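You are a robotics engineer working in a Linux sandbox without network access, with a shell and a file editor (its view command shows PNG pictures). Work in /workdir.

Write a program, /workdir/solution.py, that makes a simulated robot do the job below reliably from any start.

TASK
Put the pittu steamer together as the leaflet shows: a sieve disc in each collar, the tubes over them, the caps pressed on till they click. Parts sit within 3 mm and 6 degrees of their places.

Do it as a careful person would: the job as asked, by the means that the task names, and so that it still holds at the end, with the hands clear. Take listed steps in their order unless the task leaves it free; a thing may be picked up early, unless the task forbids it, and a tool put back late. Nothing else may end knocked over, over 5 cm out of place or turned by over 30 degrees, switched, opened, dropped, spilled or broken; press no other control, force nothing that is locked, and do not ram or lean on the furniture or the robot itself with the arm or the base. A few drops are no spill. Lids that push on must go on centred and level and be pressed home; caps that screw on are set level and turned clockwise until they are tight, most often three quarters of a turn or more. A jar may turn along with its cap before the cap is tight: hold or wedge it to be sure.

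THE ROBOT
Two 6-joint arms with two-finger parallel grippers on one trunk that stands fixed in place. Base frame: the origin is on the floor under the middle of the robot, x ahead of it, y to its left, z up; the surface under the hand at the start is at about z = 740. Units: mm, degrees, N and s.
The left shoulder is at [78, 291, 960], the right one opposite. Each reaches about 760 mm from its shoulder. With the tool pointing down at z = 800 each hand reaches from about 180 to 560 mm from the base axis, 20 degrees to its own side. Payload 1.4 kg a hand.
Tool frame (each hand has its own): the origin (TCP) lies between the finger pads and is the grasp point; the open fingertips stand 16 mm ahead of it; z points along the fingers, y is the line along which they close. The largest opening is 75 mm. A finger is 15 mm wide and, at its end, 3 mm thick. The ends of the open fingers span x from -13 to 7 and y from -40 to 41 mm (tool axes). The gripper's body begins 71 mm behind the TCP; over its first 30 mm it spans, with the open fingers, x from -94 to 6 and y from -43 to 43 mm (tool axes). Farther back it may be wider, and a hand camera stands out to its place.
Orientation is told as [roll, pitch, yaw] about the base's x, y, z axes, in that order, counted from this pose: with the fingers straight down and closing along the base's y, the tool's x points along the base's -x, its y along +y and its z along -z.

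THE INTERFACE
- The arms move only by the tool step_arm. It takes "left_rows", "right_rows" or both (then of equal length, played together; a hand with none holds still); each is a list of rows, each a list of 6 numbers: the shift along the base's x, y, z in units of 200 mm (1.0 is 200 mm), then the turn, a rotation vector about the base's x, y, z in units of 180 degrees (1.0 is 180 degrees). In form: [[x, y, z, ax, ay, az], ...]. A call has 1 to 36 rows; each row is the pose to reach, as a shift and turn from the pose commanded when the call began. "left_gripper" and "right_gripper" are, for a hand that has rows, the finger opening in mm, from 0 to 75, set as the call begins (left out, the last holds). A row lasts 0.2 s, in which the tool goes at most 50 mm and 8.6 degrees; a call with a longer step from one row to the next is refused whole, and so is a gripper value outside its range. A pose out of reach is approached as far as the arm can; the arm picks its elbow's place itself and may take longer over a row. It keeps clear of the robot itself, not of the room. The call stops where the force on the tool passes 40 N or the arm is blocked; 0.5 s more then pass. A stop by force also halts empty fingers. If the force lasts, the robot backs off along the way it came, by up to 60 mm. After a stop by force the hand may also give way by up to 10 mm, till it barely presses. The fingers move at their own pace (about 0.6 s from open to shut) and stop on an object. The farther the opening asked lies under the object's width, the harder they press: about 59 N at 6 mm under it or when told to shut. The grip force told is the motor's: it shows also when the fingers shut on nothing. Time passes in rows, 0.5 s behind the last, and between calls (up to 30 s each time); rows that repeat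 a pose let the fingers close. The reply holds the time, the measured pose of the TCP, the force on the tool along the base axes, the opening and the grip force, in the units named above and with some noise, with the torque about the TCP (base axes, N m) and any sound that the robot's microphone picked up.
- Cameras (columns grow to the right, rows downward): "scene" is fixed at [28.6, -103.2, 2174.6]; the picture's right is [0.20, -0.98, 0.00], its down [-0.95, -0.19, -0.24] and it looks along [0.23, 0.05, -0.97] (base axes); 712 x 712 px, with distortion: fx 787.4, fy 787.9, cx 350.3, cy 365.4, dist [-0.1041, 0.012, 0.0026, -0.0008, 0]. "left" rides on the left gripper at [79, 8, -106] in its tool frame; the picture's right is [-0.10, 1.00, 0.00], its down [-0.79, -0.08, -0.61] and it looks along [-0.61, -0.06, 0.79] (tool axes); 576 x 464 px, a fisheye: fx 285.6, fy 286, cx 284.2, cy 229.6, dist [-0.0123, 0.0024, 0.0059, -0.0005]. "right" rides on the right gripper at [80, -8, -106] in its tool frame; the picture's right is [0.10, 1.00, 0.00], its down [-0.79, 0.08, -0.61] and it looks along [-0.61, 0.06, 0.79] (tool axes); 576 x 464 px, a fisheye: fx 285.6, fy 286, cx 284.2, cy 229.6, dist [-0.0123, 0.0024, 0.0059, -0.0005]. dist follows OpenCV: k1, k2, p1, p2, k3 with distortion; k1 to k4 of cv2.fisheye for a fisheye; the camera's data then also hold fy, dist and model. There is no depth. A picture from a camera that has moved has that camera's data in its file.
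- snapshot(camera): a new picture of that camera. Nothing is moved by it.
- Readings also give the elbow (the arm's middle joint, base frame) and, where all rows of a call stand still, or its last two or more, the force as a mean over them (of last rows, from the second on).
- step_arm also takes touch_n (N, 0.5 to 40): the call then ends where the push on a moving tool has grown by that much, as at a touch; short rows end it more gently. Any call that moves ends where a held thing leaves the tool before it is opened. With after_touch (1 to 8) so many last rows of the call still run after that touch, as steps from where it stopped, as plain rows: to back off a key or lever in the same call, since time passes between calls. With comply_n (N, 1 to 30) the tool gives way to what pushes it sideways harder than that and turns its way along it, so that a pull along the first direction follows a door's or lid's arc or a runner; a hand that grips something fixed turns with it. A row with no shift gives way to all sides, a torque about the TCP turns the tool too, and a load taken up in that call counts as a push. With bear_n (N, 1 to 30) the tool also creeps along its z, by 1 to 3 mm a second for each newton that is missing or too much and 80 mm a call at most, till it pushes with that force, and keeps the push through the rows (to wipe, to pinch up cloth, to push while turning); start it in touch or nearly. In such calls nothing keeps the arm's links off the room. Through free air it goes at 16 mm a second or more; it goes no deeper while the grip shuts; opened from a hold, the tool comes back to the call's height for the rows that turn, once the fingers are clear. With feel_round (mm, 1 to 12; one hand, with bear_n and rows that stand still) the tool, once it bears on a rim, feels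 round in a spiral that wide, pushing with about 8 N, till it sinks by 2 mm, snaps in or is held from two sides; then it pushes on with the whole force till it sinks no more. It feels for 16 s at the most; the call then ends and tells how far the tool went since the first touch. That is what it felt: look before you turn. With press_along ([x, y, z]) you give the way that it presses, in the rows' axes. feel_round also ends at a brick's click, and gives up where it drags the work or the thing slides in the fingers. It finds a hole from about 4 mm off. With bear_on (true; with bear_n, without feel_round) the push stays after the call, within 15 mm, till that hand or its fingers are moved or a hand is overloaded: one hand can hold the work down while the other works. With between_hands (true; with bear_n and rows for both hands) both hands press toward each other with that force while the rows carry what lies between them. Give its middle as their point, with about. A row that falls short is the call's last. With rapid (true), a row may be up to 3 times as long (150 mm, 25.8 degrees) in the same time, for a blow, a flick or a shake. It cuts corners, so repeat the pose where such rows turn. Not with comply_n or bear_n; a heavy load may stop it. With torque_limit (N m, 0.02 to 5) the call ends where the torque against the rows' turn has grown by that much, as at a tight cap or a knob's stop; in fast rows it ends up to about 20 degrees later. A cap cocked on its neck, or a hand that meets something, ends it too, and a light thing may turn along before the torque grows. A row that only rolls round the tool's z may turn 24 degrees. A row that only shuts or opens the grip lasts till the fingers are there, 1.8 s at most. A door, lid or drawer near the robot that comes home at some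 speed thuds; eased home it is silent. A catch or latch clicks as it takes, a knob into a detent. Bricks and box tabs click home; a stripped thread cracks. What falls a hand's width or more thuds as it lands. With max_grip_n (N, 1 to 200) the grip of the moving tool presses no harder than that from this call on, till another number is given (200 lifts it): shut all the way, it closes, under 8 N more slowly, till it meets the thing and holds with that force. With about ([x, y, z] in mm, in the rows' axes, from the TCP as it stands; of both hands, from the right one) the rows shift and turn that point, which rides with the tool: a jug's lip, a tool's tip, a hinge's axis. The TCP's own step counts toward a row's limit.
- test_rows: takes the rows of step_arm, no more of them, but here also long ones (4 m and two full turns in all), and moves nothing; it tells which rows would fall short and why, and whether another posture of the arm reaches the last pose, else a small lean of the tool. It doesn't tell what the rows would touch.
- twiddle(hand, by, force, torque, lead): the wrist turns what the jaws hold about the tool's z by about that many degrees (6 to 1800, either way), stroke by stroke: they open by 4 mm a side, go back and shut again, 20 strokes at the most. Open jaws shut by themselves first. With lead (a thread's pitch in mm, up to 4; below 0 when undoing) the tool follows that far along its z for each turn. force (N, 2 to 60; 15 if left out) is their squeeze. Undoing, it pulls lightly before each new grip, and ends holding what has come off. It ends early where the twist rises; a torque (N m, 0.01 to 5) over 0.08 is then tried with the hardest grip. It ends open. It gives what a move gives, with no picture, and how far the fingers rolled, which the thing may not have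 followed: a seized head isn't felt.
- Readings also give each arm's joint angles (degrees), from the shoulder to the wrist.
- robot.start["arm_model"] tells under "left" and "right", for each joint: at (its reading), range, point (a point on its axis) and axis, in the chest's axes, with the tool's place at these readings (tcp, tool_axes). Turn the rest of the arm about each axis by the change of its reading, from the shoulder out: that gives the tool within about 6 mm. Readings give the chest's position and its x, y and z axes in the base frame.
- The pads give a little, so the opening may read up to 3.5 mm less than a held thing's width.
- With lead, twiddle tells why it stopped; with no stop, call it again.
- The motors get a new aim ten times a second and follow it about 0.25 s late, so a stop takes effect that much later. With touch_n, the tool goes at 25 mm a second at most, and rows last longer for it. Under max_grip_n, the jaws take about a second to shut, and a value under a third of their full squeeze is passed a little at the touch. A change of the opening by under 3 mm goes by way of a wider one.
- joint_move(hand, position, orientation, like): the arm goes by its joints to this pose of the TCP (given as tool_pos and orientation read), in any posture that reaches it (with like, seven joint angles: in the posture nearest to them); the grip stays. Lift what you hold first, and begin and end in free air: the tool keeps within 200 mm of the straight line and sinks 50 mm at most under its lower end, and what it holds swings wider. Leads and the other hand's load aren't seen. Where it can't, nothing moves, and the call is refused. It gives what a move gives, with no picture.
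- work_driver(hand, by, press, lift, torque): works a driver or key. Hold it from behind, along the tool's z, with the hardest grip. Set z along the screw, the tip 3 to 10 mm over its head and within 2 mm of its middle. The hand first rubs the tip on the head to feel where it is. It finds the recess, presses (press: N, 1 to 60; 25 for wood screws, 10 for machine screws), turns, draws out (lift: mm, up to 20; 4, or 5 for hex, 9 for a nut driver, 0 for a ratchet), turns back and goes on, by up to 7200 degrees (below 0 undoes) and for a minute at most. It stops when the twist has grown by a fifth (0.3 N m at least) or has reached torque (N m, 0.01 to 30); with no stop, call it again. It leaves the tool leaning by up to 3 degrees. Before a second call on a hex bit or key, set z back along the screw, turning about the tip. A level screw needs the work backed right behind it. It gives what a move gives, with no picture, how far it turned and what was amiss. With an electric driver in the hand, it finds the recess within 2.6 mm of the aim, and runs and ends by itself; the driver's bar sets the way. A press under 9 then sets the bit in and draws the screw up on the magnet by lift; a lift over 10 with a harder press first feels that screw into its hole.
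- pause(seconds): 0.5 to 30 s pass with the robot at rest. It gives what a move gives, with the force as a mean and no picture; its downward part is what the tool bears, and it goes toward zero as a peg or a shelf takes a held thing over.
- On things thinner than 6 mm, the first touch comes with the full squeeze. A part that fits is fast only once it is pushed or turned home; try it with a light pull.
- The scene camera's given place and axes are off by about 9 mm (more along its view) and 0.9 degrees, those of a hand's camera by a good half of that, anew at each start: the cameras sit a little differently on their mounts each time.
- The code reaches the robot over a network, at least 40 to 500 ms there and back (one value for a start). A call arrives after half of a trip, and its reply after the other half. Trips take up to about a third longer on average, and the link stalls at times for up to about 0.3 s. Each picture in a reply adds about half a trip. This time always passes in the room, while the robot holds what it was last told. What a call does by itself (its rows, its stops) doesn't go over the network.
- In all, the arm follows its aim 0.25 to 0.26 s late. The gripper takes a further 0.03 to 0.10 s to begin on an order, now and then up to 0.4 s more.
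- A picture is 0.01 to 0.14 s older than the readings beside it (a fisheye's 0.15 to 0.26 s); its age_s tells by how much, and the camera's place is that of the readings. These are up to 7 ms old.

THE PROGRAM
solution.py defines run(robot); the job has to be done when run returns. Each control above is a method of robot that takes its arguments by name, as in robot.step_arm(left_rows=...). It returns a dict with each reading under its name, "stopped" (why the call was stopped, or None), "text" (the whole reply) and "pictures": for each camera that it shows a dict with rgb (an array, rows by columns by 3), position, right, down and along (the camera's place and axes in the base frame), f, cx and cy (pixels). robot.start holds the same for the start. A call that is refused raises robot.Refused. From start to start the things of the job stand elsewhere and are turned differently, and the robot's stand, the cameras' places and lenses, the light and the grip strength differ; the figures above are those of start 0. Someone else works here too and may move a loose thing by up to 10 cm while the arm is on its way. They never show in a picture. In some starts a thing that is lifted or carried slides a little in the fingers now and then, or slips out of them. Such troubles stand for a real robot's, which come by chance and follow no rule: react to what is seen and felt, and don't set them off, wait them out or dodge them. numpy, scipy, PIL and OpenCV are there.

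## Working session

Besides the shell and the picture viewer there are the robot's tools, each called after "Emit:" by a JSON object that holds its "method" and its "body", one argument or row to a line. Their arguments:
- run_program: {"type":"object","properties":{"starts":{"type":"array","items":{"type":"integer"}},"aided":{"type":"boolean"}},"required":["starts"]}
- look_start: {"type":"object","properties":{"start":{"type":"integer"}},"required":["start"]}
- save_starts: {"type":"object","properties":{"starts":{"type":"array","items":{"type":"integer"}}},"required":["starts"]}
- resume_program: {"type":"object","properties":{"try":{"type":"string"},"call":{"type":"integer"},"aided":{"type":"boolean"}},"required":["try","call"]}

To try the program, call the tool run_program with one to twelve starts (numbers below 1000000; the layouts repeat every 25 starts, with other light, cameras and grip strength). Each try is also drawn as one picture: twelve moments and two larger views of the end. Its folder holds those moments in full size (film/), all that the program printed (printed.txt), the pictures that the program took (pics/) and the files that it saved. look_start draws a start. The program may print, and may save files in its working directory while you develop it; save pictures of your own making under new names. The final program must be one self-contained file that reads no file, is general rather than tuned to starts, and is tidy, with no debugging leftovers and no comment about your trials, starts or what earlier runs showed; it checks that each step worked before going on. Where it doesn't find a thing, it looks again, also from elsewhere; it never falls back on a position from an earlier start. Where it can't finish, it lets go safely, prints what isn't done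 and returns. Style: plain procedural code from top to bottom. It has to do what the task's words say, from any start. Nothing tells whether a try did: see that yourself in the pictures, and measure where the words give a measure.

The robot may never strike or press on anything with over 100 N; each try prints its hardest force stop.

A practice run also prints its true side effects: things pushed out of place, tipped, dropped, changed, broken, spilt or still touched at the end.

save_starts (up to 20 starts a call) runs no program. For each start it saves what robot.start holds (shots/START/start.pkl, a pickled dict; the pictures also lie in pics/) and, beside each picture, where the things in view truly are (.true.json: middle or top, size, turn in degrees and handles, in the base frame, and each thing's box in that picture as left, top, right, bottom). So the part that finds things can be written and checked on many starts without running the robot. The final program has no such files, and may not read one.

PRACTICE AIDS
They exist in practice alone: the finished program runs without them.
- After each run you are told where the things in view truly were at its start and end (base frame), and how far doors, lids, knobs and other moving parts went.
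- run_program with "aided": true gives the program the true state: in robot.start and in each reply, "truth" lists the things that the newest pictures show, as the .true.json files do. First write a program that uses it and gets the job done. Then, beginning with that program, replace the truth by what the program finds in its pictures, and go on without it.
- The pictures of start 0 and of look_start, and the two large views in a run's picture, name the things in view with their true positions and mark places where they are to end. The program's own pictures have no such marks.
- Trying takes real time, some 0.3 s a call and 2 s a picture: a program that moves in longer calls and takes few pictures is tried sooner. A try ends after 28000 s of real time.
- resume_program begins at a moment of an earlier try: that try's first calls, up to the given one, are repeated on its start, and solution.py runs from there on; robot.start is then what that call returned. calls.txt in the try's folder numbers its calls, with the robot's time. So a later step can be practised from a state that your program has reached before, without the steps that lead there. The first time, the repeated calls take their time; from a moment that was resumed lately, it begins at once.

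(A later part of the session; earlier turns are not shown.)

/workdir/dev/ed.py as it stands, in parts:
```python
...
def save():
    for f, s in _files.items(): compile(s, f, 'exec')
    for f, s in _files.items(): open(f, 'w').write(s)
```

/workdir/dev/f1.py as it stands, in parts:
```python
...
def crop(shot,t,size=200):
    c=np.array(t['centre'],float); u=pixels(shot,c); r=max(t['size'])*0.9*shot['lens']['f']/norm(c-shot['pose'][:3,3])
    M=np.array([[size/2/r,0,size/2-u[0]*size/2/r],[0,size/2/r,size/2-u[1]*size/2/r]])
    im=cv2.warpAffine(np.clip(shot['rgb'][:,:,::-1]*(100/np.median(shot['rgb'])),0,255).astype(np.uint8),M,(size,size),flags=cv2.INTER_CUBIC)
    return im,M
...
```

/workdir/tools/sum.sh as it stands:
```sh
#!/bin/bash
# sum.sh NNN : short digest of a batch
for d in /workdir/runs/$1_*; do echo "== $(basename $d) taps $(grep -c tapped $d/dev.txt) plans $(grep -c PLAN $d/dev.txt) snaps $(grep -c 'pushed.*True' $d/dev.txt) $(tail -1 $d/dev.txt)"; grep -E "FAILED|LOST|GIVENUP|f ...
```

```bash
cd /workdir; tools/sum.sh 018 14; grep -v "glide\|settle\|line \|route" runs/018_start224/dev.txt | tail -70 | cut -c1-220
```

```text
== 018_start201 taps 11 plans 11 snaps 3 [302 815] cpu 100.742837297
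== 018_start202 taps 10 plans 13 snaps 3 [303 836] cpu 98.454806755
[44 129]   GIVENUP lid [524.4  383.42 740.26]
[44 129] FAILED lid
== 018_start203 taps 10 plans 14 snaps 3 [339 1010] cpu 120.991652339
[59 190]   GIVENUP pot [892.47 -15.54 739.99]
== 018_start205 taps 10 plans 13 snaps 3 [298 791] cpu 127.503604067
[43 120] FAILED lid
[58 157] FAILED lid
== 018_start208 taps 10 plans 11 snaps 3 [304 753] cpu 110.626329551
== 018_start210 taps 10 plans 13 snaps 3 [300 790] cpu 100.314708997
[275 728]   GIVENUP cap [ 357.55 -420.56  740.  ]
[275 728] FAILED cap
== 018_start211 taps 10 plans 12 snaps 3 [303 816] cpu 97.365793052
== 018_start213 taps 10 plans 11 snaps 3 [259 685] cpu 91.523469895
[46 124]   GIVENUP disc [404.91 343.46 740.  ]
[46 124] FAILED disc
== 018_start217 taps 12 plans 12 snaps 3 [299 745] cpu 92.207631645
[42 115] FAILED lid
== 018_start219 taps 15 plans 13 snaps 3 [371 897] cpu 109.391919929
[8 18]   GIVENUP cap [ 375.14 -524.84  740.  ]
[194 458] FAILED disc
== 018_start221 taps 10 plans 13 snaps 3 [329 820] cpu 100.720052054
== 018_start224 taps 3 plans 8 snaps 0 [238 714] cpu 160.964278633
[8 19]   GIVENUP disc [ 412.   -343.48  740.  ]
[136 407] FAILED disc
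[236 708] FAILED disc
[238 714]   GIVENUP disc [ 424.4  -346.53  740.05]
[238 714] PLAN none
[142 427]   look l 
[145 441]   look r 
[147 448]   look r 
[149 454]   look r 
[150 462] PLAN disc [451. 490.] -> [449.  -9. 835.] left lean 18 yaw -39 cost 7 1
[153 475]   sieve [-0.01  0.02  0.32 -0.41 -0.36] 25 of 25
[153 475]   look l disc q0.90 s2 (4 -3 -0 t0)
[155 479]   sieve [-0.14  0.11  0.22 -0.08  0.09] 20 of 22
[155 479]   look l disc q0.90 s2 (4 -3 -0 t0)
[157 482]   gripped 10.3 [-0.59 -0.11 -0.7   0.23 -0.03  0.18]
[159 485]   sieve [-0.19  0.03  0.32 -0.49  0.54] 18 of 18
[159 485]   look l disc* q0.90 s0 t0.6 (3 -3 0 t0)
[162 496]   sieve [ 0.31  0.16  0.01 -0.15 -0.43] 18 of 18
[162 496]   look l disc* q0.90 s0 t0.2 (0 -5 1 t1) | lid q0.88 s5 (1 -5 0 t0) | disc MISSED q-0.01 s21 (-21 -339 -135 t1)
[164 500]   sieve [-0.13  0.56  0.49  0.47  0.56] 18 of 21
[164 500]   look l disc* q0.90 s0 t0.1 (-0 -5 -0 t1) | lid q0.87 s3 (1 -5 0 t0) | disc MISSED q0.05 s21 (-21 -340 -111 t1)
[170 514]   tapped [0. 0.] [-0.89  0.5   0.31]
[172 517]   pushed 5 [-1.06  0.55 -0.25] False
[176 523]   look l lid q0.89 s2 (1 -5 0 t0) | disc MISSED q-0.03 s21 (-20 -340 -95 t0)
[176 523]   sieve [-0.64  0.15 -1.65  1.44  3.37] 25 of 27
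[176 523]   sits disc [-0.31 -0.08  0.22 -0.62 -0.28  0.01]
[179 533]   look s disc MISSED q0.28 s21 (-20 -340 -95 t0)
[179 533]   hole 0.45
[181 540]   look l disc MISSED q-0.04 s21 (-20 -340 -95 t0)
[183 545]   look l 
[186 557]   look r 
[188 563]   look r 
[190 569]   look r 
[191 576] PLAN disc [606. 107.] -> [381.  51. 835.] left lean 26 yaw -38 cost 12 2
[194 587]   sieve [-0.86  0.36  0.92  0.23  0.11] 25 of 25
[194 587]   look l disc q0.90 s1 (1 -5 0 t0)
[196 592]   sieve [-0.69  0.31  0.69 -0.03  0.1 ] 23 of 23
[196 592]   look l disc q0.90 s14 (1 -5 0 t0)
[198 596]   gripped 10.4 [ 0.54  0.8   1.14 -0.22 -0.22 -0.05]
[200 599]   sieve [-0.32  0.06  0.48 -0.22 -0.09] 21 of 21
[200 599]   look l disc* q0.90 s0 t1.8 (2 -5 1 t2)
[202 607]   sieve [-0.03  0.59  0.67 -0.22  0.14] 16 of 18
[202 607]   look l disc* q0.90 s1 t0.4 (1 -4 0 t0) | lid q0.84 s1 (1 -5 0 t0) | disc MISSED q-0.01 s20 (-22 -341 -95 t0)
[204 610]   sieve [-0.25  0.59  0.83 -0.71 -0.35] 16 of 17
[204 610]   look l disc* q0.90 s0 t0.5 (0 -4 -0 t0) | lid q0.85 s4 (1 -5 0 t0) | disc MISSED q0.00 s20 (-22 -341 -95 t0)
[210 624]   tapped [0. 0.] [-1.03  0.17  0.47]
[212 628]   pushed 5 [-0.64  0.13 -0.15] False
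[216 634]   look l lid q0.79 s3 (1 -5 0 t0) | disc MISSED q-0.00 s20 (-22 -341 -95 t0)
[216 634]   sieve [ 0.59 -0.53 -0.81 -0.97 -0.89] 24 of 25
[216 634]   sits disc [0.15 0.05 0.49 0.82 0.04 0.01]
[218 642]   look s disc MISSED q0.30 s20 (-22 -341 -95 t0)
[218 642]   hole 0.48
[218 642]   hole 0.53
[220 649]   look l disc MISSED q-0.02 s20 (-22 -341 -95 t0)
[222 656]   look l 
[225 670]   look r 
[227 676]   look r 
[229 682]   look r 
[230 690] PLAN disc [ 424. -346.] -> [363. -37. 835.] right lean 26 yaw 41 cost 15 2
[232 696]   sieve [  3.2    5.62  -3.86 -22.51   1.94] 8 of 13
[232 696]   sieve [-0.69  2.32  4.03 -6.49 -3.79] 6 of 13
[232 696]   look r disc q0.33 s15 (-23 -342 -95 t0)
[234 701]   sieve [ 1.36 -2.5   1.17  5.45 -1.44] 5 of 17
[234 701]   sieve [ 2.98 -4.83  6.39 -2.1  -2.91] 6 of 17
[234 701]   look r disc MISSED q0.32 s15 (-24 -342 -95 t0)
[234 701]   gripped 30.2 [12.65 -3.76 24.26 -0.19 -2.72  0.01]
[236 708] FAILED disc
[238 714]   GIVENUP disc [ 424.4  -346.53  740.05]
[238 714]   look s 
[238 714]   hole 0.47
[238 714]   hole 0.54
[238 714] found scene cap [ 438. -342.] 0.94
[238 714] found scene disc [354. 354.] 0.81
[238 714] PLAN none
[238 714] cpu 160.964278633
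```

```bash
cd /workdir; grep -v "glide\|settle\|line \|route" runs/018_start224/dev.txt | head -150 | cut -c1-250
```

```text
[6 4] found scene lid [562. 242.] 0.83
[6 4] found scene pot [578. -78.] 0.91
[6 4] found scene cap [ 498. -246.] 0.96
[6 4] found scene cap [ 366. -150.] 0.94
[6 4] found scene disc [ 410. -346.] 0.83
[6 4] found scene disc [406. -26.] 0.8
[6 4] found scene disc [606.  94.] 0.79
[6 4] found scene tube [ 578. -346.] 0.66
[6 4] found scene tube [ 726. -378.] 0.62
[8 19]   GIVENUP disc [ 412.   -343.48  740.  ]
[8 19]   register [np.float64(4.6), np.float64(4.6), np.float64(4.7), np.float64(4.6), np.float64(4.6)]
[8 19]   look l pot q0.68 s2 (-4 -8 -0 t0) | lid q0.78 s3 (1 -7 1 t0) | disc MISSED q0.21 s1 (3 -325 0 t0) | disc q0.67 s2 (-3 -6 0 t0) | disc q0.69 s1 (-1 -7 0 t0) | tube q0.46 s2 (-7 -9 1 t0) | tube ? | cap q0.69 s3 (-6 -7 0 t0) | cap q0.68 s1 (-5 
[8 19] found left tube [ 498. -438.] 0.54
[10 28]   look l pot q0.86 s3 (-4 -7 -0 t0) | lid q0.77 s2 (0 -5 1 t0) | disc ? | disc q0.78 s0 (-3 -6 0 t0) | disc q0.72 s0 (-1 -6 0 t0) | tube ? | tube ? | tube ? | cap ? | cap ?
[12 33]   look l pot q0.89 s2 (-3 -7 -0 t0) | lid q0.82 s1 (0 -5 1 t0) | disc ? | disc ? | disc q0.76 s0 (-1 -6 0 t0) | tube q0.53 s1 (-5 -7 0 t0) | tube q0.49 s0 (-5 -8 1 t0) | tube ? | cap ? | cap ?
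[15 45]   register [np.float64(6.6), np.float64(6.5), np.float64(6.6), np.float64(6.6), np.float64(6.6)]
[15 45]   look r pot q0.74 s1 (-1 -6 0 t0) | lid q0.68 s1 (1 -4 1 t0) | disc q0.55 s17 (7 -326 0 t0) | disc q0.75 s3 (-0 -5 0 t0) | disc ? | tube q0.68 s8 (-2 -6 0 t0) | tube q0.55 s3 (-2 -6 0 t0) | tube q0.76 s4 (-2 -5 0 t0) | cap q0.94 s2 (-1 -5 0 
[17 52]   look r pot q0.83 s1 (-2 -6 0 t0) | lid ? | disc q0.51 s7 (7 -327 -0 t0) | disc q0.73 s1 (-1 -5 0 t0) | disc q0.48 s0 (-0 -5 0 t0) | tube q0.71 s3 (-3 -6 0 t0) | tube q0.66 s0 (-3 -7 0 t0) | tube q0.72 s1 (-3 -5 0 t0) | cap q0.95 s0 (-2 -5 0
[19 58]   look r pot q0.86 s0 (-2 -6 0 t0) | lid q0.72 s1 (1 -5 0 t0) | disc ? | disc q0.79 s0 (-1 -5 0 t0) | disc q0.55 s1 (0 -5 -0 t0) | tube q0.75 s1 (-2 -6 0 t0) | tube q0.69 s0 (-3 -7 0 t0) | tube q0.75 s1 (-3 -5 0 t0) | cap q0.95 s0 (-2 -5 0 t0
[21 66]   look s 
[23 74]   look l disc MISSED q0.14 s2 (7 -327 -0 t0)
[25 79]   look l 
[28 92]   look r 
[30 98]   look r 
[32 104]   look r 
[33 111] PLAN disc [405. -13.] -> [450. 490. 740.] left lean 18 yaw 26 cost 16 6
[36 122]   sieve [-0.21  0.38  0.61 -0.05  0.1 ] 25 of 25
[36 122]   look l disc q0.90 s1 (-0 -5 0 t0) | disc MISSED q0.29 s9 (8 -328 0 t0)
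[38 126]   sieve [-0.63  0.99  1.1   0.33  0.27] 20 of 21
[38 126]   look l disc q0.90 s1 (-0 -5 0 t0)
[39 128]   gripped 10.3 [-0.4   1.08 -1.15  0.35  0.05  0.32]
[41 130]   sieve [ 0.23  0.11 -0.09  0.33  0.23] 17 of 18
[41 130]   look l disc* q0.90 s0 t1.8 (1 -5 0 t1) | disc MISSED q0.30 s9 (10 -330 -32 t1)
[44 143]   sieve [ 0.51  0.23 -0.05  0.43  0.15] 17 of 18
[44 143]   look l disc* q0.90 s1 t0.4 (3 -3 1 t1)
[47 151]   pushed 5 [ 0.08 -0.01 -0.1 ] False
[51 157]   sieve [ 0.26  0.19 -0.02 -0.17 -0.49] 25 of 25
[51 157]   look l disc q0.90 s1 (4 -3 0 t0)
[53 165]   look s 
[55 172]   look l disc MISSED q0.17 s2 (-191 -448 0 t0)
[57 177]   look l 
[60 190]   look r 
[62 196]   look r 
[64 201]   look r 
[65 208] PLAN pot [575. -63.] -> [398.   2. 740.] right lean 26 yaw 42 cost 15 10
[67 217]   look r pot q0.89 s1 (-1 -6 0 t0)
[69 221]   look r pot q0.80 s12 (-0 -6 0 t0)
[70 223]   gripped 3.0 [ 0.41 -0.61  0.94 -0.56 -0.48 -0.15]
[72 226]   look r pot* q0.84 s4 t2.2 (-1 -6 1 t2)
[74 231]   look r pot* q0.84 s13 t0.2 (3 -5 1 t0)
[77 239]   pushed 5 [-1.48 -1.66  0.76] False
[81 246]   look r pot q0.90 s1 (0 -4 -0 t0) | disc MISSED q0.19 s0 (3 -3 0 t0)
[83 252]   look s 
[85 259]   look l disc MISSED q0.14 s4 (-191 -447 0 t0)
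[87 264]   look l 
[90 277]   look r 
[92 282]   look r 
[94 287]   look r 
[95 294] PLAN lid [557. 256.] -> [396.   1. 814.] left lean 18 yaw -42 cost 5 1
[98 305]   look l lid q0.85 s1 (2 -5 0 t0)
[100 308]   look l lid q0.84 s8 (2 -5 0 t0) | tube MISSED q0.22 s1 (-2 -7 1 t0)
[103 314]   gripped 48.5 [ 0.63  0.01 -1.14 -0.   -0.17  0.02]
[105 317]   look l lid* q0.82 s0 t0.9 (1 -5 1 t1)
[107 323]   look l lid* q0.74 s3 t0.8 (-0 -6 1 t0) | pot ?
[108 323]   look r pot q0.81 s1 (0 -4 0 t0)
[110 327]   look l lid* q0.76 s1 t0.3 (-0 -5 2 t1) | pot ?
[113 335]   tapped [0. 0.] [-0.1   1.24  2.5 ]
[115 338]   pushed 5 [1.   0.76 1.42] False
[119 344]   look l pot ?
[119 344]   sits lid [ 0.27 -0.14 -0.12  0.04 -0.23  0.01]
[122 354]   look s 
[124 362]   look l disc MISSED q0.17 s3 (-191 -448 0 t0)
[126 368]   look l 
[129 381]   look r 
[131 387]   look r 
[133 393]   look r 
[134 401] PLAN disc [ 414. -336.] -> [449.  -9. 835.] right lean 18 yaw 37 cost 7 1
[136 407]   sieve [-2.4   0.73  5.08 -1.74 -2.36] 6 of 17
[136 407]   sieve [-1.8   6.08  0.76 -2.61  2.78] 6 of 15
[136 407]   look r disc q0.47 s230 (-174 -459 0 t0)
[136 407] FAILED disc
[138 416]   look s disc MISSED q0.04 s230 (-173 -459 0 t0)
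[140 422]   look l disc MISSED q0.06 s230 (-173 -459 0 t0)
[142 427]   look l 
[145 441]   look r 
[147 448]   look r 
[149 454]   look r 
[150 462] PLAN disc [451. 490.] -> [449.  -9. 835.] left lean 18 yaw -39 cost 7 1
[153 475]   sieve [-0.01  0.02  0.32 -0.41 -0.36] 25 of 25
[153 475]   look l disc q0.90 s2 (4 -3 -0 t0)
[155 479]   sieve [-0.14  0.11  0.22 -0.08  0.09] 20 of 22
[155 479]   look l disc q0.90 s2 (4 -3 -0 t0)
[157 482]   gripped 10.3 [-0.59 -0.11 -0.7   0.23 -0.03  0.18]
[159 485]   sieve [-0.19  0.03  0.32 -0.49  0.54] 18 of 18
[159 485]   look l disc* q0.90 s0 t0.6 (3 -3 0 t0)
[162 496]   sieve [ 0.31  0.16  0.01 -0.15 -0.43] 18 of 18
[162 496]   look l disc* q0.90 s0 t0.2 (0 -5 1 t1) | lid q0.88 s5 (1 -5 0 t0) | disc MISSED q-0.01 s21 (-21 -339 -135 t1)
[164 500]   sieve [-0.13  0.56  0.49  0.47  0.56] 18 of 21
[164 500]   look l disc* q0.90 s0 t0.1 (-0 -5 -0 t1) | lid q0.87 s3 (1 -5 0 t0) | disc MISSED q0.05 s21 (-21 -340 -111 t1)
[170 514]   tapped [0. 0.] [-0.89  0.5   0.31]
[172 517]   pushed 5 [-1.06  0.55 -0.25] False
[176 523]   look l lid q0.89 s2 (1 -5 0 t0) | disc MISSED q-0.03 s21 (-20 -340 -95 t0)
[176 523]   sieve [-0.64  0.15 -1.65  1.44  3.37] 25 of 27
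[176 523]   sits disc [-0.31 -0.08  0.22 -0.62 -0.28  0.01]
[179 533]   look s disc MISSED q0.28 s21 (-20 -340 -95 t0)
[179 533]   hole 0.45
[181 540]   look l disc MISSED q-0.04 s21 (-20 -340 -95 t0)
[183 545]   look l 
[186 557]   look r 
[188 563]   look r 
[190 569]   look r 
[191 576] PLAN disc [606. 107.] -> [381.  51. 835.] left lean 26 yaw -38 cost 12 2
[194 587]   sieve [-0.86  0.36  0.92  0.23  0.11] 25 of 25
[194 587]   look l disc q0.90 s1 (1 -5 0 t0)
[196 592]   sieve [-0.69  0.31  0.69 -0.03  0.1 ] 23 of 23
[196 592]   look l disc q0.90 s14 (1 -5 0 t0)
[198 596]   gripped 10.4 [ 0.54  0.8   1.14 -0.22 -0.22 -0.05]
[200 599]   sieve [-0.32  0.06  0.48 -0.22 -0.09] 21 of 21
[200 599]   look l disc* q0.90 s0 t1.8 (2 -5 1 t2)
[202 607]   sieve [-0.03  0.59  0.67 -0.22  0.14] 16 of 18
[202 607]   look l disc* q0.90 s1 t0.4 (1 -4 0 t0) | lid q0.84 s1 (1 -5 0 t0) | disc MISSED q-0.01 s20 (-22 -341 -95 t0)
[204 610]   sieve [-0.25  0.59  0.83 -0.71 -0.35] 16 of 17
[204 610]   look l disc* q0.90 s0 t0.5 (0 -4 -0 t0) | lid q0.85 s4 (1 -5 0 t0) | disc MISSED q0.00 s20 (-22 -341 -95 t0)
[210 624]   tapped [0. 0.] [-1.03  0.17  0.47]
[212 628]   pushed 5 [-0.64  0.13 -0.15] False
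[216 634]   look l lid q0.79 s3 (1 -5 0 t0) | disc MISSED q-0.00 s20 (-22 -341 -95 t0)
[216 634]   sieve [ 0.59 -0.53 -0.81 -0.97 -0.89] 24 of 25
[216 634]   sits disc [0.15 0.05 0.49 0.82 0.04 0.01]
[218 642]   look s disc MISSED q0.30 s20 (-22 -341 -95 t0)
[218 642]   hole 0.48
[218 642]   hole 0.53
[220 649]   look l disc MISSED q-0.02 s20 (-22 -341 -95 t0)
[222 656]   look l 
[225 670]   look r 
[227 676]   look r 
[229 682]   look r 
[230 690] PLAN disc [ 424. -346.] -> [363. -37. 835.] right lean 26 yaw 41 cost 15 2
[232 696]   sieve [  3.2    5.62  -3.86 -22.51   1.94] 8 of 13
[232 696]   sieve [-0.69  2.32  4.03 -6.49 -3.79] 6 of 13
[232 696]   look r disc q0.33 s15 (-23 -342 -95 t0)
[234 701]   sieve [ 1.36 -2.5   1.17  5.45 -1.44] 5 of 17
[234 701]   sieve [ 2.98 -4.83  6.39 -2.1  -2.91] 6 of 17
[234 701]   look r disc MISSED q0.32 s15 (-24 -342 -95 t0)
[234 701]   gripped 30.2 [12.65 -3.76 24.26 -0.19 -2.72  0.01]
[236 708] FAILED disc
[238 714]   GIVENUP disc [ 424.4  -346.53  740.05]
[238 714]   look s 
[238 714]   hole 0.47
[238 714]   hole 0.54
[238 714] found scene cap [ 438. -342.] 0.94
```

```bash
cd /workdir; ls runs/018_start224/pics | head -20; python -c "
from PIL import Image
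import glob
f=sorted(glob.glob('runs/018_start224/pics/*scene.png'))[1]
im=Image.open(f); print(f); im.crop((100,150,700,560)).resize((1500,1025),Image.BICUBIC).save('/tmp/a.png')"
```

```text
000_left.json
000_left.png
000_right.json
000_right.png
000_scene.json
000_scene.png
004_left.json
004_left.png
005_right.json
005_right.png
006_scene.json
006_scene.png
009_left.json
009_left.png
012_left.json
012_left.png
015_left.json
015_left.png
019_right.json
019_right.png
runs/018_start224/pics/006_scene.png
```

View /tmp/a.png

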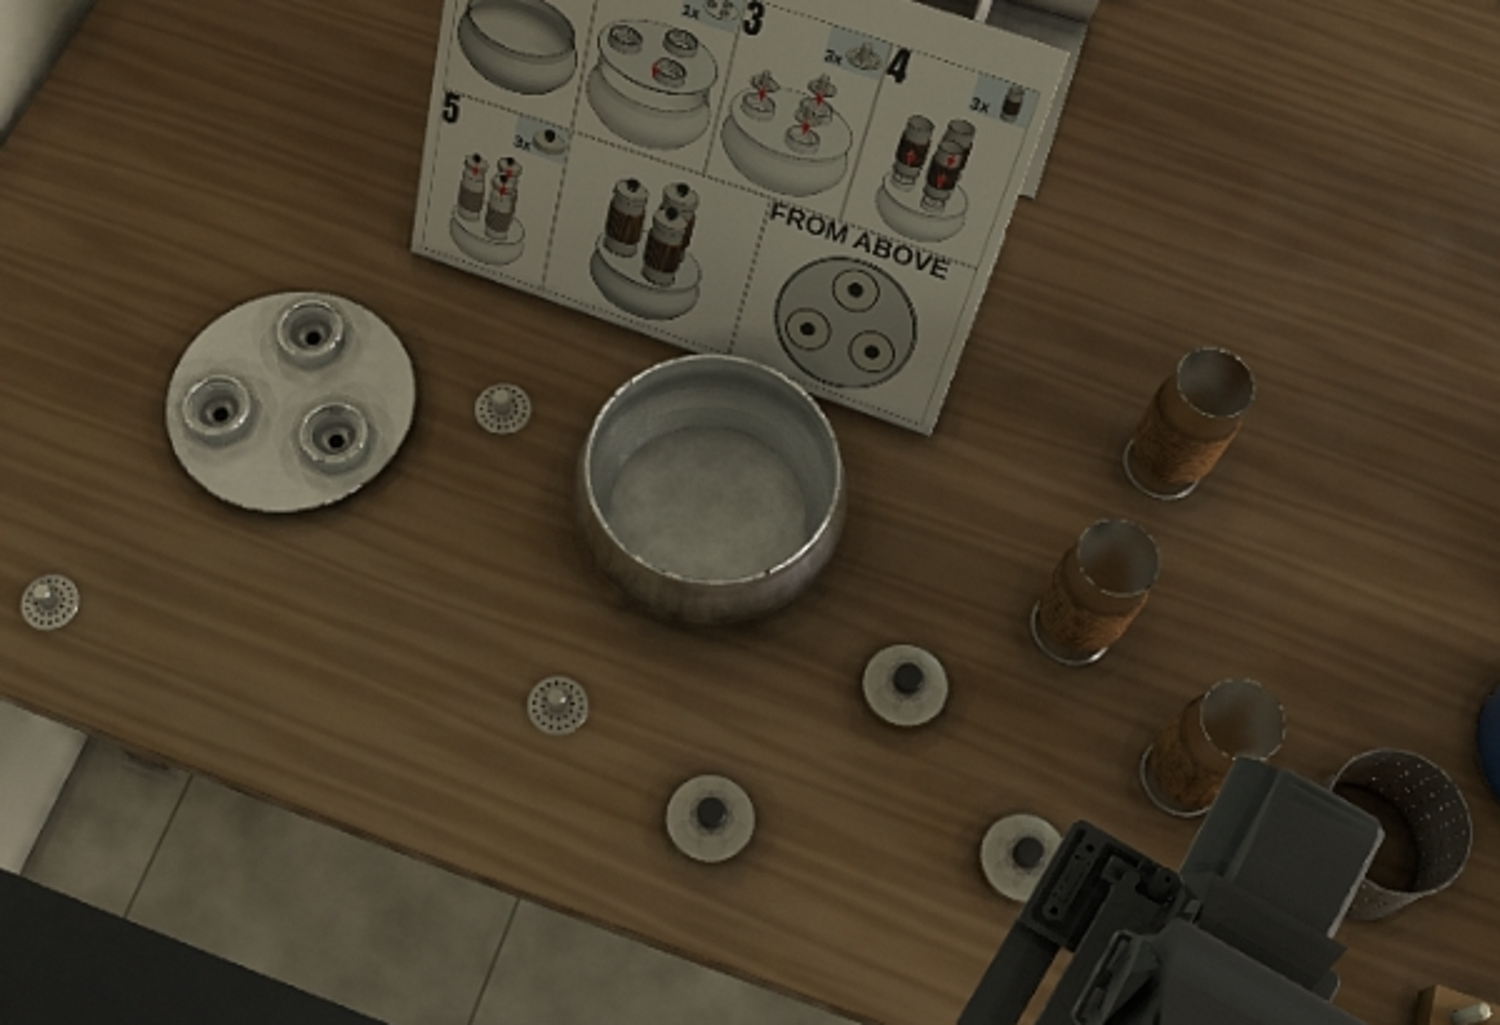

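```bash
cd /workdir; F="glide\|settle\|line \|route\|hole"; grep -v "$F" runs/018_start203/dev.txt | awk -F'[[ ]' '$2<=75' | cut -c1-200; echo ======; grep -v "$F" runs/018_start205/dev.txt | awk -F'[[ ]' '$2>=36 && $2<=80' | cut -c1-200;  echo ======; grep -v "glide\|route" runs/018_start219/dev.txt | awk -F'[[ ]' '$2>=150 && $2<=215' | cut -c1-200
```

```text
[6 5] found scene lid [490. 350.] 0.64
[6 5] found scene cap [ 302. -290.] 0.95
[6 5] found scene cap [338. -94.] 0.93
[6 5] found scene cap [ 430. -214.] 0.92
[6 5] found scene disc [286.  -6.] 0.73
[6 5] found scene tube [ 538. -362.] 0.71
[6 5] found scene tube [ 426. -306.] 0.6
[8 19]   register [np.float64(3.6), np.float64(3.6), np.float64(3.6), np.float64(3.6), np.float64(3.6), np.float64(3.6)]
[8 19]   look l lid q0.83 s6 (1 -5 -1 t0) | disc q0.60 s1 (-0 -4 -0 t0) | tube MISSED q0.18 s1 (-2 -4 0 t0) | tube q0.45 s1 (-1 -3 1 t0) | cap q0.48 s1 (-1 -4 0 t0) | cap q0.66 s1 (-1 -4 0 t0) | cap q
[8 19] found left disc [294. 154.] 0.83
[8 19] found left disc [494. 162.] 0.76
[10 30]   look l lid q0.84 s1 (-0 -4 -1 t0) | disc ? | disc q0.82 s1 (-1 -4 0 t0) | disc q0.75 s0 (-1 -4 0 t0) | tube ? | tube ? | cap ? | cap ? | cap ?
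[10 30] found left pot [886. -10.] 0.51
[12 38]   look l pot ? | lid q0.90 s1 (0 -4 -1 t0) | disc ? | disc ? | disc q0.83 s1 (-0 -5 -0 t0) | tube ? | tube ? | cap ? | cap ? | cap ?
[15 50]   register [np.float64(1.9), np.float64(7.1), np.float64(2.2), np.float64(7.2), np.float64(7.2), np.float64(7.1)]
[15 50]   look r pot q0.40 s0 (393 36 -0 t0) | lid q0.63 s15 (1 1 1 t0) | disc q0.76 s1 (2 -0 -0 t0) | disc q0.67 s3 (1 -1 -0 t0) | disc q0.68 s6 (2 -0 0 t0) | tube q0.67 s12 (5 2 1 t0) | tube q0.58 s
[17 60]   look r pot q0.36 s3 (390 35 -0 t0) | lid ? | disc ? | disc ? | disc ? | tube q0.70 s13 (2 1 1 t0) | tube q0.55 s5 (1 2 1 t0) | cap q0.93 s0 (1 1 0 t0) | cap q0.93 s2 (1 1 1 t0) | cap q0.95 s
[19 67]   look r pot ? | lid ? | disc ? | disc ? | disc q0.74 s7 (1 -1 0 t0) | tube q0.80 s4 (2 1 1 t0) | tube q0.35 s3 (1 1 0 t0) | cap ? | cap ? | cap ?
[19 67] found right tube [ 522. -250.] 0.62
[21 75]   look s pot MISSED q-0.03 s3 (388 35 -0 t0)
[21 75] PLAN disc [495. 168.] -> [430. 510. 740.] left lean 26 yaw 30 cost 20 8
[23 86]   sieve [-0.94  0.32  1.15  0.07 -0.22] 24 of 24
[23 86]   look l disc q0.90 s2 (1 -1 0 t0) | tube MISSED q0.10 s1 (1 1 0 t0)
[25 92]   sieve [-0.56  0.27  0.53 -0.06  0.27] 21 of 22
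[25 92]   look l disc q0.90 s2 (1 -1 0 t0) | tube MISSED q0.01 s1 (2 0 0 t0)
[26 95]   gripped 10.4 [ 0.63  0.39  0.92 -0.04 -0.26 -0.21]
[28 98]   sieve [-0.47  0.25  0.65 -0.17 -0.28] 18 of 18
[28 98]   look l disc* q0.90 s0 t1.0 (1 -1 1 t1) | tube MISSED q0.08 s1 (2 0 0 t0)
[30 107]   sieve [-0.23 -0.05  0.45 -0.72  0.54] 20 of 20
[30 107]   look l disc* q0.90 s0 t0.7 (1 0 1 t1)
[33 116]   pushed 5 [-2.14 -1.53 -0.76] False
[37 124]   sieve [-0.47 -0.22  0.81  0.13  0.03] 24 of 24
[37 124]   look l disc q0.90 s1 (1 -1 0 t0)
[39 131]   look s pot MISSED q-0.07 s3 (388 35 -0 t0)
[39 131] PLAN disc [295. 158.] -> [530. 490. 740.] left lean 18 yaw 22 cost 27 6
[41 139]   sieve [ 0.11 -0.01 -0.01  0.24 -0.26] 25 of 25
[41 139]   look l disc q0.90 s1 (1 -1 -0 t0) | pot MISSED q0.09 s3 (388 35 -0 t0)
[43 145]   sieve [-0.1   0.37  0.37  0.41  0.01] 20 of 20
[43 145]   look l disc q0.90 s1 (1 -1 -0 t0) | pot MISSED q-0.18 s3 (388 35 -0 t0)
[45 150]   gripped 10.2 [-0.62 -0.   -0.78 -0.08 -0.03  0.04]
[47 154]   sieve [-0.26  0.62  0.12  1.07  0.4 ] 17 of 18
[47 154]   look l disc* q0.90 s1 t1.2 (1 -1 -1 t0) | pot MISSED q0.01 s3 (388 35 -0 t0)
[50 165]   sieve [ 0.69  0.3  -0.25 -0.33  0.05] 17 of 18
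[50 165]   sieve [ 0.81  1.33 -3.24  2.96  1.41] 14 of 14
[50 165]   look l disc* q0.90 s0 t0.3 (2 0 1 t1)
[53 174]   pushed 5 [-0.74 -0.89 -0.05] False
[57 181]   sieve [ 0.31  0.09 -0.02  0.39 -0.96] 24 of 24
[57 181]   sieve [0.09 0.14 0.25 1.17 0.1 ] 26 of 26
[57 181]   look l disc q0.90 s3 (2 -0 0 t0)
[59 190]   GIVENUP pot [892.47 -15.54 739.99]
[59 190]   look s 
[61 196]   look l 
[61 196] found left pot [494. -58.] 0.5
[62 204] PLAN lid [482. 331.] -> [350. 150. 740.] left lean 18 yaw -27 cost 50 1
[64 212]   sieve [-0.01  0.02  0.25  0.46 -0.32] 24 of 24
[64 212]   look l lid q0.89 s1 (0 0 1 t0)
[66 217]   sieve [-0.24 -0.2   0.44 -0.09 -0.41] 23 of 24
[66 217]   look l lid q0.87 s2 (0 0 0 t0)
[67 220]   gripped 48.6 [ 0.74  0.18  0.42  0.05  0.01 -0.22]
[69 223]   sieve [-0.89 -0.34  1.36  0.15 -0.26] 24 of 24
[69 223]   look l lid* q0.89 s0 t0.3 (1 0 -0 t0)
[71 230]   look l lid* q0.87 s0 t0.5 (1 1 1 t1) | tube MISSED q0.26 s1 (2 0 1 t0) | tube MISSED q0.23 s0 (1 0 1 t0) | cap MISSED q0.23 s1 (1 -0 0 t0)
[74 240]   pushed 5 [ 1.58 -0.86  1.01] False
======
[38 100]   look r pot q0.91 s1 (0 1 0 t0)
[41 112]   look s 
[41 112] PLAN lid [473. 255.] -> [436. -50. 814.] left lean 26 yaw -43 cost 7 2
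[43 120]   sieve [-0.11  0.22  0.43  0.05 -0.17] 21 of 21
[43 120]   look l lid q0.54 s881 (8 9 -7 t0)
[43 120] FAILED lid
[45 128]   look s 
[45 128] PLAN lid [427. 235.] -> [436. -50. 814.] left lean 18 yaw -43 cost 20 3
[47 137]   sieve [ 0.44 -0.01 -0.23  0.35  0.03] 23 of 26
[47 137]   look l lid q0.85 s111 (2 2 -3 t0)
[49 142]   sieve [ 0.36 -0.1  -0.13 -0.08 -0.12] 22 of 22
[49 142]   look l lid q0.86 s2 (1 2 -1 t0)
[55 154]   gripped 49.2 [ 0.84 -0.96  5.42 -0.22 -0.21 -0.01]
[57 157]   sieve [ 0.32 -0.07 -0.21  0.31 -0.24] 24 of 25
[57 157]   look l lid* q0.83 s7 t0.3 (1 2 -0 t1)
[58 157]   sieve [ 0.36 -0.15 -0.42  0.12  0.27] 24 of 25
[58 157]   look l lid* q0.83 s2 t0.4 (1 2 0 t1) | pot q0.83 s1 (0 1 0 t0)
[58 157] FAILED lid
[60 166]   look s 
[60 166] PLAN lid [233. 386.] -> [436. -50. 814.] left lean 18 yaw -83 cost 7 7
[63 176]   look l lid* q0.82 s7 t0.5 (1 0 1 t0) | pot ?
[64 176]   look r pot q0.81 s1 (0 1 0 t0)
[66 180]   sieve [-0.17  0.39  0.37  0.78 -0.94] 24 of 25
[66 180]   look l lid* q0.84 s4 t0.8 (1 -0 0 t1) | pot ?
[75 199]   tapped [0. 0.] [-0.37  0.64  0.08]
[77 202]   pushed 5 [-0.8   0.67 -0.86] False
======
[151 362]   look l lid q0.86 s3 (1 -3 0 t0)
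[151 362]   sieve [ 0.49  0.19 -1.28  7.64  3.84] 24 of 31
[151 362]   sits disc [-0.31  1.07  0.95  0.19  0.54  0.03]
[154 372]   look s 
[154 372]   hole 0.52
[154 372]   hole 0.48
[154 372] PLAN disc [388.  18.] -> [432. -57. 835.] left lean 39 yaw -44 cost 22 6
[156 380]   sieve [ 2.23 -5.44 -3.16  0.13  1.58] 13 of 18
[156 380]   look l disc q0.90 s14 (-0 -4 -0 t0) | cap MISSED q0.27 s0 (0 -3 0 t0)
[158 385]   sieve [0.15 0.52 0.29 0.25 0.03] 13 of 16
[158 385]   look l disc q0.90 s3 (-0 -4 -0 t0)
[158 385]   settle 0 [-3.92  1.71 -2.67] 0.65
[159 388]   settle 1 [-0.78 -0.56 -0.29] 0.22
[160 389]   gripped 10.4 [ 0.97  0.76  0.38  0.03 -0.18 -0.12]
[162 392]   sieve [ 0.36 -0.4   0.52  3.39  1.4 ] 16 of 18
[162 392]   look l disc* q0.90 s1 t0.8 (-0 -4 -0 t0)
[164 400]   sieve [-0.22  1.05  0.21  1.14 -0.06] 16 of 36
[164 400]   look l disc* q0.70 s3 t0.9 (-1 -2 -0 t1) | lid q0.81 s3 (0 -3 0 t0)
[166 404]   sieve [-0.32  0.64  1.24  1.73  0.76] 15 of 29
[166 404]   look l disc* q0.63 s16 t0.1 (-1 -2 -1 t0) | lid q0.80 s5 (0 -3 0 t0) | tube MISSED q0.27 s2 (0 -4 0 t0)
[166 404]   line 0 [ 2.49 -2.32] gap 8.0 tilt 0.97 0.27
[167 406]   line 1 [0.07 0.37] gap 10.1 tilt 0.24 0.27
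[168 409]   tapped [0. 0.] [-0.28 -0.24  3.16]
[170 412]   sieve [-0.82  1.19  1.28  1.12  0.55] 16 of 27
[170 412]   look l disc* q0.90 s4 t0.4 (-1 -2 -1 t1) | lid q0.77 s3 (0 -4 0 t0) | tube MISSED q0.23 s2 (0 -4 0 t0)
[170 412]   line 0 [ 0.3 -0.3] gap 5.9 tilt 0.35 0.27
[171 416]   tapped [0. 0.] [-0.9   0.52  3.26]
[173 418]   sieve [ 1.19 -0.84 -0.16 -0.72 -0.7 ] 16 of 29
[173 418]   look l disc* q0.90 s1 t0.9 (-1 -1 0 t1) | lid q0.77 s3 (-1 -4 0 t0) | tube MISSED q0.26 s2 (0 -4 0 t0)
[173 418]   line 0 [ 1.34 -0.56] gap 9.7 tilt 0.31 0.36
[174 420]   line 1 [-0.66  1.07] gap 11.3 tilt 0.42 0.42
[175 422]   line 2 [ 0.77 -0.14] gap 10.3 tilt 0.34 0.41
[176 424]   line 3 [-0.1   0.11] gap 10.7 tilt 0.43 0.44
[177 427]   tapped [1.2 0. ] [0.59 0.04 4.24]
[179 429]   sieve [-0.42  0.36  1.03 -0.63  0.14] 17 of 29
[179 429]   look l disc* q0.90 s5 t0.8 (-1 -2 0 t1) | lid q0.77 s3 (-1 -4 0 t0) | tube MISSED q0.22 s2 (0 -4 0 t0)
[179 429]   line 0 [-1.75  0.57] gap 5.7 tilt 0.31 0.26
[180 432]   line 1 [ 0.44 -1.6 ] gap 3.7 tilt 0.62 0.28
[181 434]   line 2 [ 0.45 -0.62] gap 4.2 tilt 0.46 0.3
[182 436]   line 3 [-0.73  0.86] gap 5.4 tilt 0.07 0.27
[183 437]   line 4 [-0.65  0.88] gap 5.3 tilt 0.06 0.26
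[184 439]   line 5 [-0.22  1.29] gap 5.4 tilt 0.07 0.35
[185 441]   line 6 [ 1.35 -0.49] gap 4.0 tilt 0.64 0.44
[186 443]   line 7 [ 0.93 -1.1 ] gap 4.0 tilt 0.6 0.31
[187 445]   line 8 [-0.17 -0.3 ] gap 5.0 tilt 0.41 0.36
[188 447]   tapped [-0.97  0.71] [-1.77  1.16  0.31]
[190 451]   pushed 5 [-1.75  1.35 -0.81] False
[194 458]   look l lid q0.78 s3 (-1 -4 0 t0)
[194 458]   sieve [-3.32  2.96  0.49  3.18  2.03] 20 of 28
[194 458]   sits disc [-3.    3.33  2.06  1.2   1.14  0.01]
[194 458] FAILED disc
[196 466]   hole 0.72
[196 466]   look s 
[196 466]   hole 0.51
[196 466]   hole 0.5
[196 466] PLAN disc [428. -54.] -> [431. -57. 835.] right lean 18 yaw 33 cost 6 1
[198 474]   sieve [ 2.13  0.76 -3.92 -2.14  1.25] 24 of 27
[198 474]   look r disc q0.90 s26 (0 -3 1 t0)
[200 478]   sieve [-0.58  0.52  0.5   2.94 -1.26] 21 of 24
[200 478]   look r disc q0.90 s2 (-0 -2 1 t0)
[200 478]   settle 0 [-1.13 -0.08  0.21] 0.51
[201 480]   gripped 10.4 [1.12 0.64 0.13 0.72 0.   0.05]
[203 483]   sieve [-0.58 -0.58  0.61  0.34 -0.05] 19 of 22
[203 483]   look r disc* q0.90 s1 t1.5 (1 -2 0 t1)
[205 486]   sieve [-0.76 -0.67  0.72  0.07 -0.57] 19 of 22
[205 486]   look r disc* q0.90 s1 t0.5 (-0 -3 0 t1) | lid q0.84 s2 (-1 -4 0 t0)
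[207 490]   sieve [ 0.44  0.23  0.34 -1.02  0.63] 19 of 21
[207 490]   look r disc* q0.90 s1 t0.2 (1 -3 1 t1) | lid q0.81 s5 (-1 -4 0 t0)
[207 490]   line 0 [0.18 2.14] gap 10.1 tilt 1.42 1.15
[208 493]   line 1 [-0.27  0.74] gap 6.8 tilt 0.18 0.07
[209 495]   line 2 [-0.18  0.54] gap 6.8 tilt 0.18 0.05
[210 498]   tapped [0. 0.] [ 0.01 -0.41 -0.16]
[212 501]   pushed 5 [ 0.09 -1.08 -0.85] False
```

```bash
cd /workdir; python -c "
from PIL import Image
import glob
f=sorted(glob.glob('runs/018_start203/pics/*scene.png'))[1]
im=Image.open(f); print(f); a=im.crop((60,120,660,530)).resize((1200,820),Image.BICUBIC)
b=Image.open(sorted(glob.glob('runs/018_start203/pics/*left.png'))[2]).rotate(180); c=Image.open(sorted(glob.glob('runs/018_start203/pics/*right.png'))[2]).rotate(180)
M=Image.new('RGB',(1200,820+464)); M.paste(a,(0,0)); M.paste(b,(0,820)); M.paste(c,(600,820)); M.save('/tmp/a.png')"; awk -F'[[ ]' '$2>=49 && $2<=64' runs/018_start205/dev.txt | cut -c1-200
```

```text
runs/018_start203/pics/007_scene.png
[49 142]   sieve [ 0.36 -0.1  -0.13 -0.08 -0.12] 22 of 22
[49 142]   look l lid q0.86 s2 (1 2 -1 t0)
[49 142]   settle 0 [ 4.05 -0.43 -5.23] 0.49
[50 145]   glide l 3 push [ 0.  1. -1. -1.  1.  1.] miss [ 0.09 -0.66 -0.31  0.84 -0.28 -0.15]
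[50 145]   settle 1 [-0.77  0.97 -5.44] 0.35
[51 147]   glide l 2 push [ 0.  1.  1. -1.  1.  1.] miss [ 0.05 -0.65 -0.29  0.81 -0.29 -0.2 ]
[51 147]   settle 2 [-0.68  1.27 -5.34] 0.41
[52 149]   glide l 2 push [ 0.  1.  1. -1.  1.  1.] miss [ 0.01 -0.63 -0.31  0.82 -0.27 -0.09]
[52 149]   settle 3 [-0.69  1.35 -5.24] 0.35
[53 151]   glide l 2 push [ 0.  1.  1. -1.  1.  1.] miss [-0.03 -0.61 -0.31  0.8  -0.27 -0.12]
[53 151]   settle 4 [-0.78  1.15 -5.15] 0.35
[54 153]   glide l 2 push [ 0.  1.  1. -1.  1.  1.] miss [ 0.06 -0.67 -0.19  0.74 -0.26 -0.06]
[54 153]   settle 5 [-0.16  0.94 -5.02] 0.29
[55 154]   gripped 49.2 [ 0.84 -0.96  5.42 -0.22 -0.21 -0.01]
[56 157]   glide l 7 push [-0.4 -1.  -1.   1.  -0.1 -0.4] miss [-0.    0.68  0.24 -0.41  0.07 -0.13]
[57 157]   sieve [ 0.32 -0.07 -0.21  0.31 -0.24] 24 of 25
[57 157]   look l lid* q0.83 s7 t0.3 (1 2 -0 t1)
[58 157]   sieve [ 0.36 -0.15 -0.42  0.12  0.27] 24 of 25
[58 157]   look l lid* q0.83 s2 t0.4 (1 2 0 t1) | pot q0.83 s1 (0 1 0 t0)
[58 157] FAILED lid
[58 157]   route 1 671 16 1
[59 166]   glide l 26 push [-1. -1.  1.  1. -1. -1.] miss [ 0.06  0.08  0.35  0.16 -0.03  0.03]
[60 166]   look s 
[60 166] PLAN lid [233. 386.] -> [436. -50. 814.] left lean 18 yaw -83 cost 7 7
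[60 166]   route 1 887 11 1
[62 176]   glide l 37 push [ 1.  1. -1. -1. -1. -1.] miss [-0.12  0.66  0.3  -1.59 -0.45 -0.04]
[63 176]   look l lid* q0.82 s7 t0.5 (1 0 1 t0) | pot ?
[64 176]   look r pot q0.81 s1 (0 1 0 t0)
```

View /tmp/a.png

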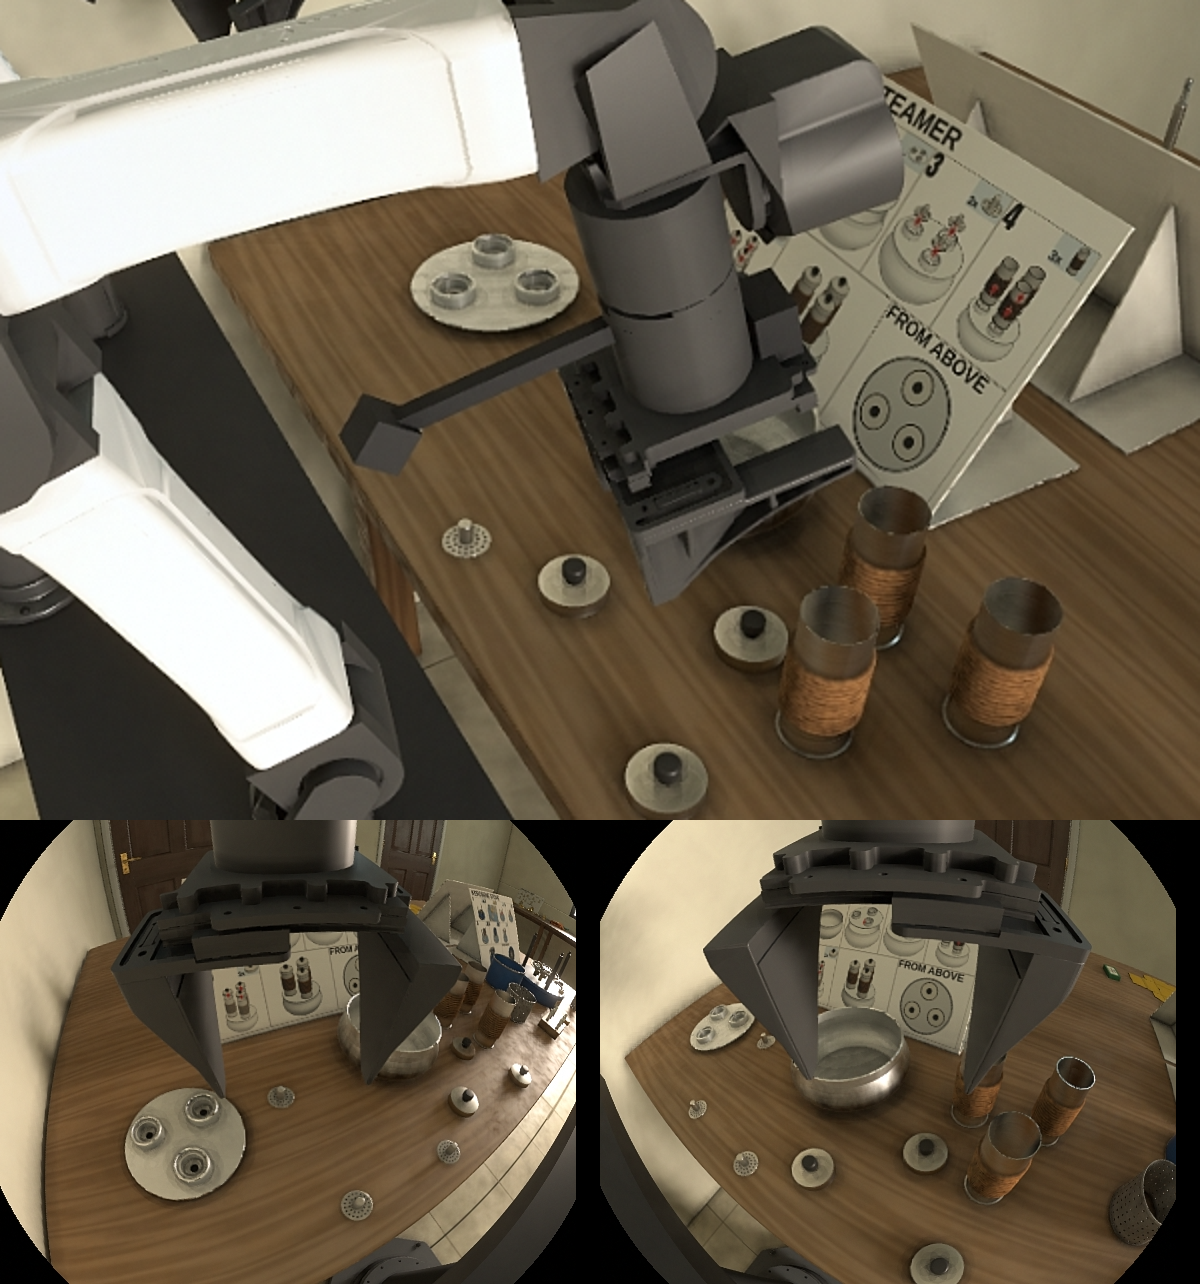

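```bash
cd /workdir; ls runs/018_start205/o04*.jpg runs/018_start205/o05*.jpg; python -c "
from PIL import Image
M=Image.new('RGB',(1728,1392))
for k,n in enumerate((43,47,49,57)):
    M.paste(Image.open(f'runs/018_start205/o{n:03d}.jpg').resize((864,696)),(k%2*864,k//2*696))
M.save('/tmp/a.png')"
```

```text
runs/018_start205/o041.jpg
runs/018_start205/o043.jpg
runs/018_start205/o045.jpg
runs/018_start205/o047.jpg
runs/018_start205/o049.jpg
runs/018_start205/o057.jpg
runs/018_start205/o058.jpg
```

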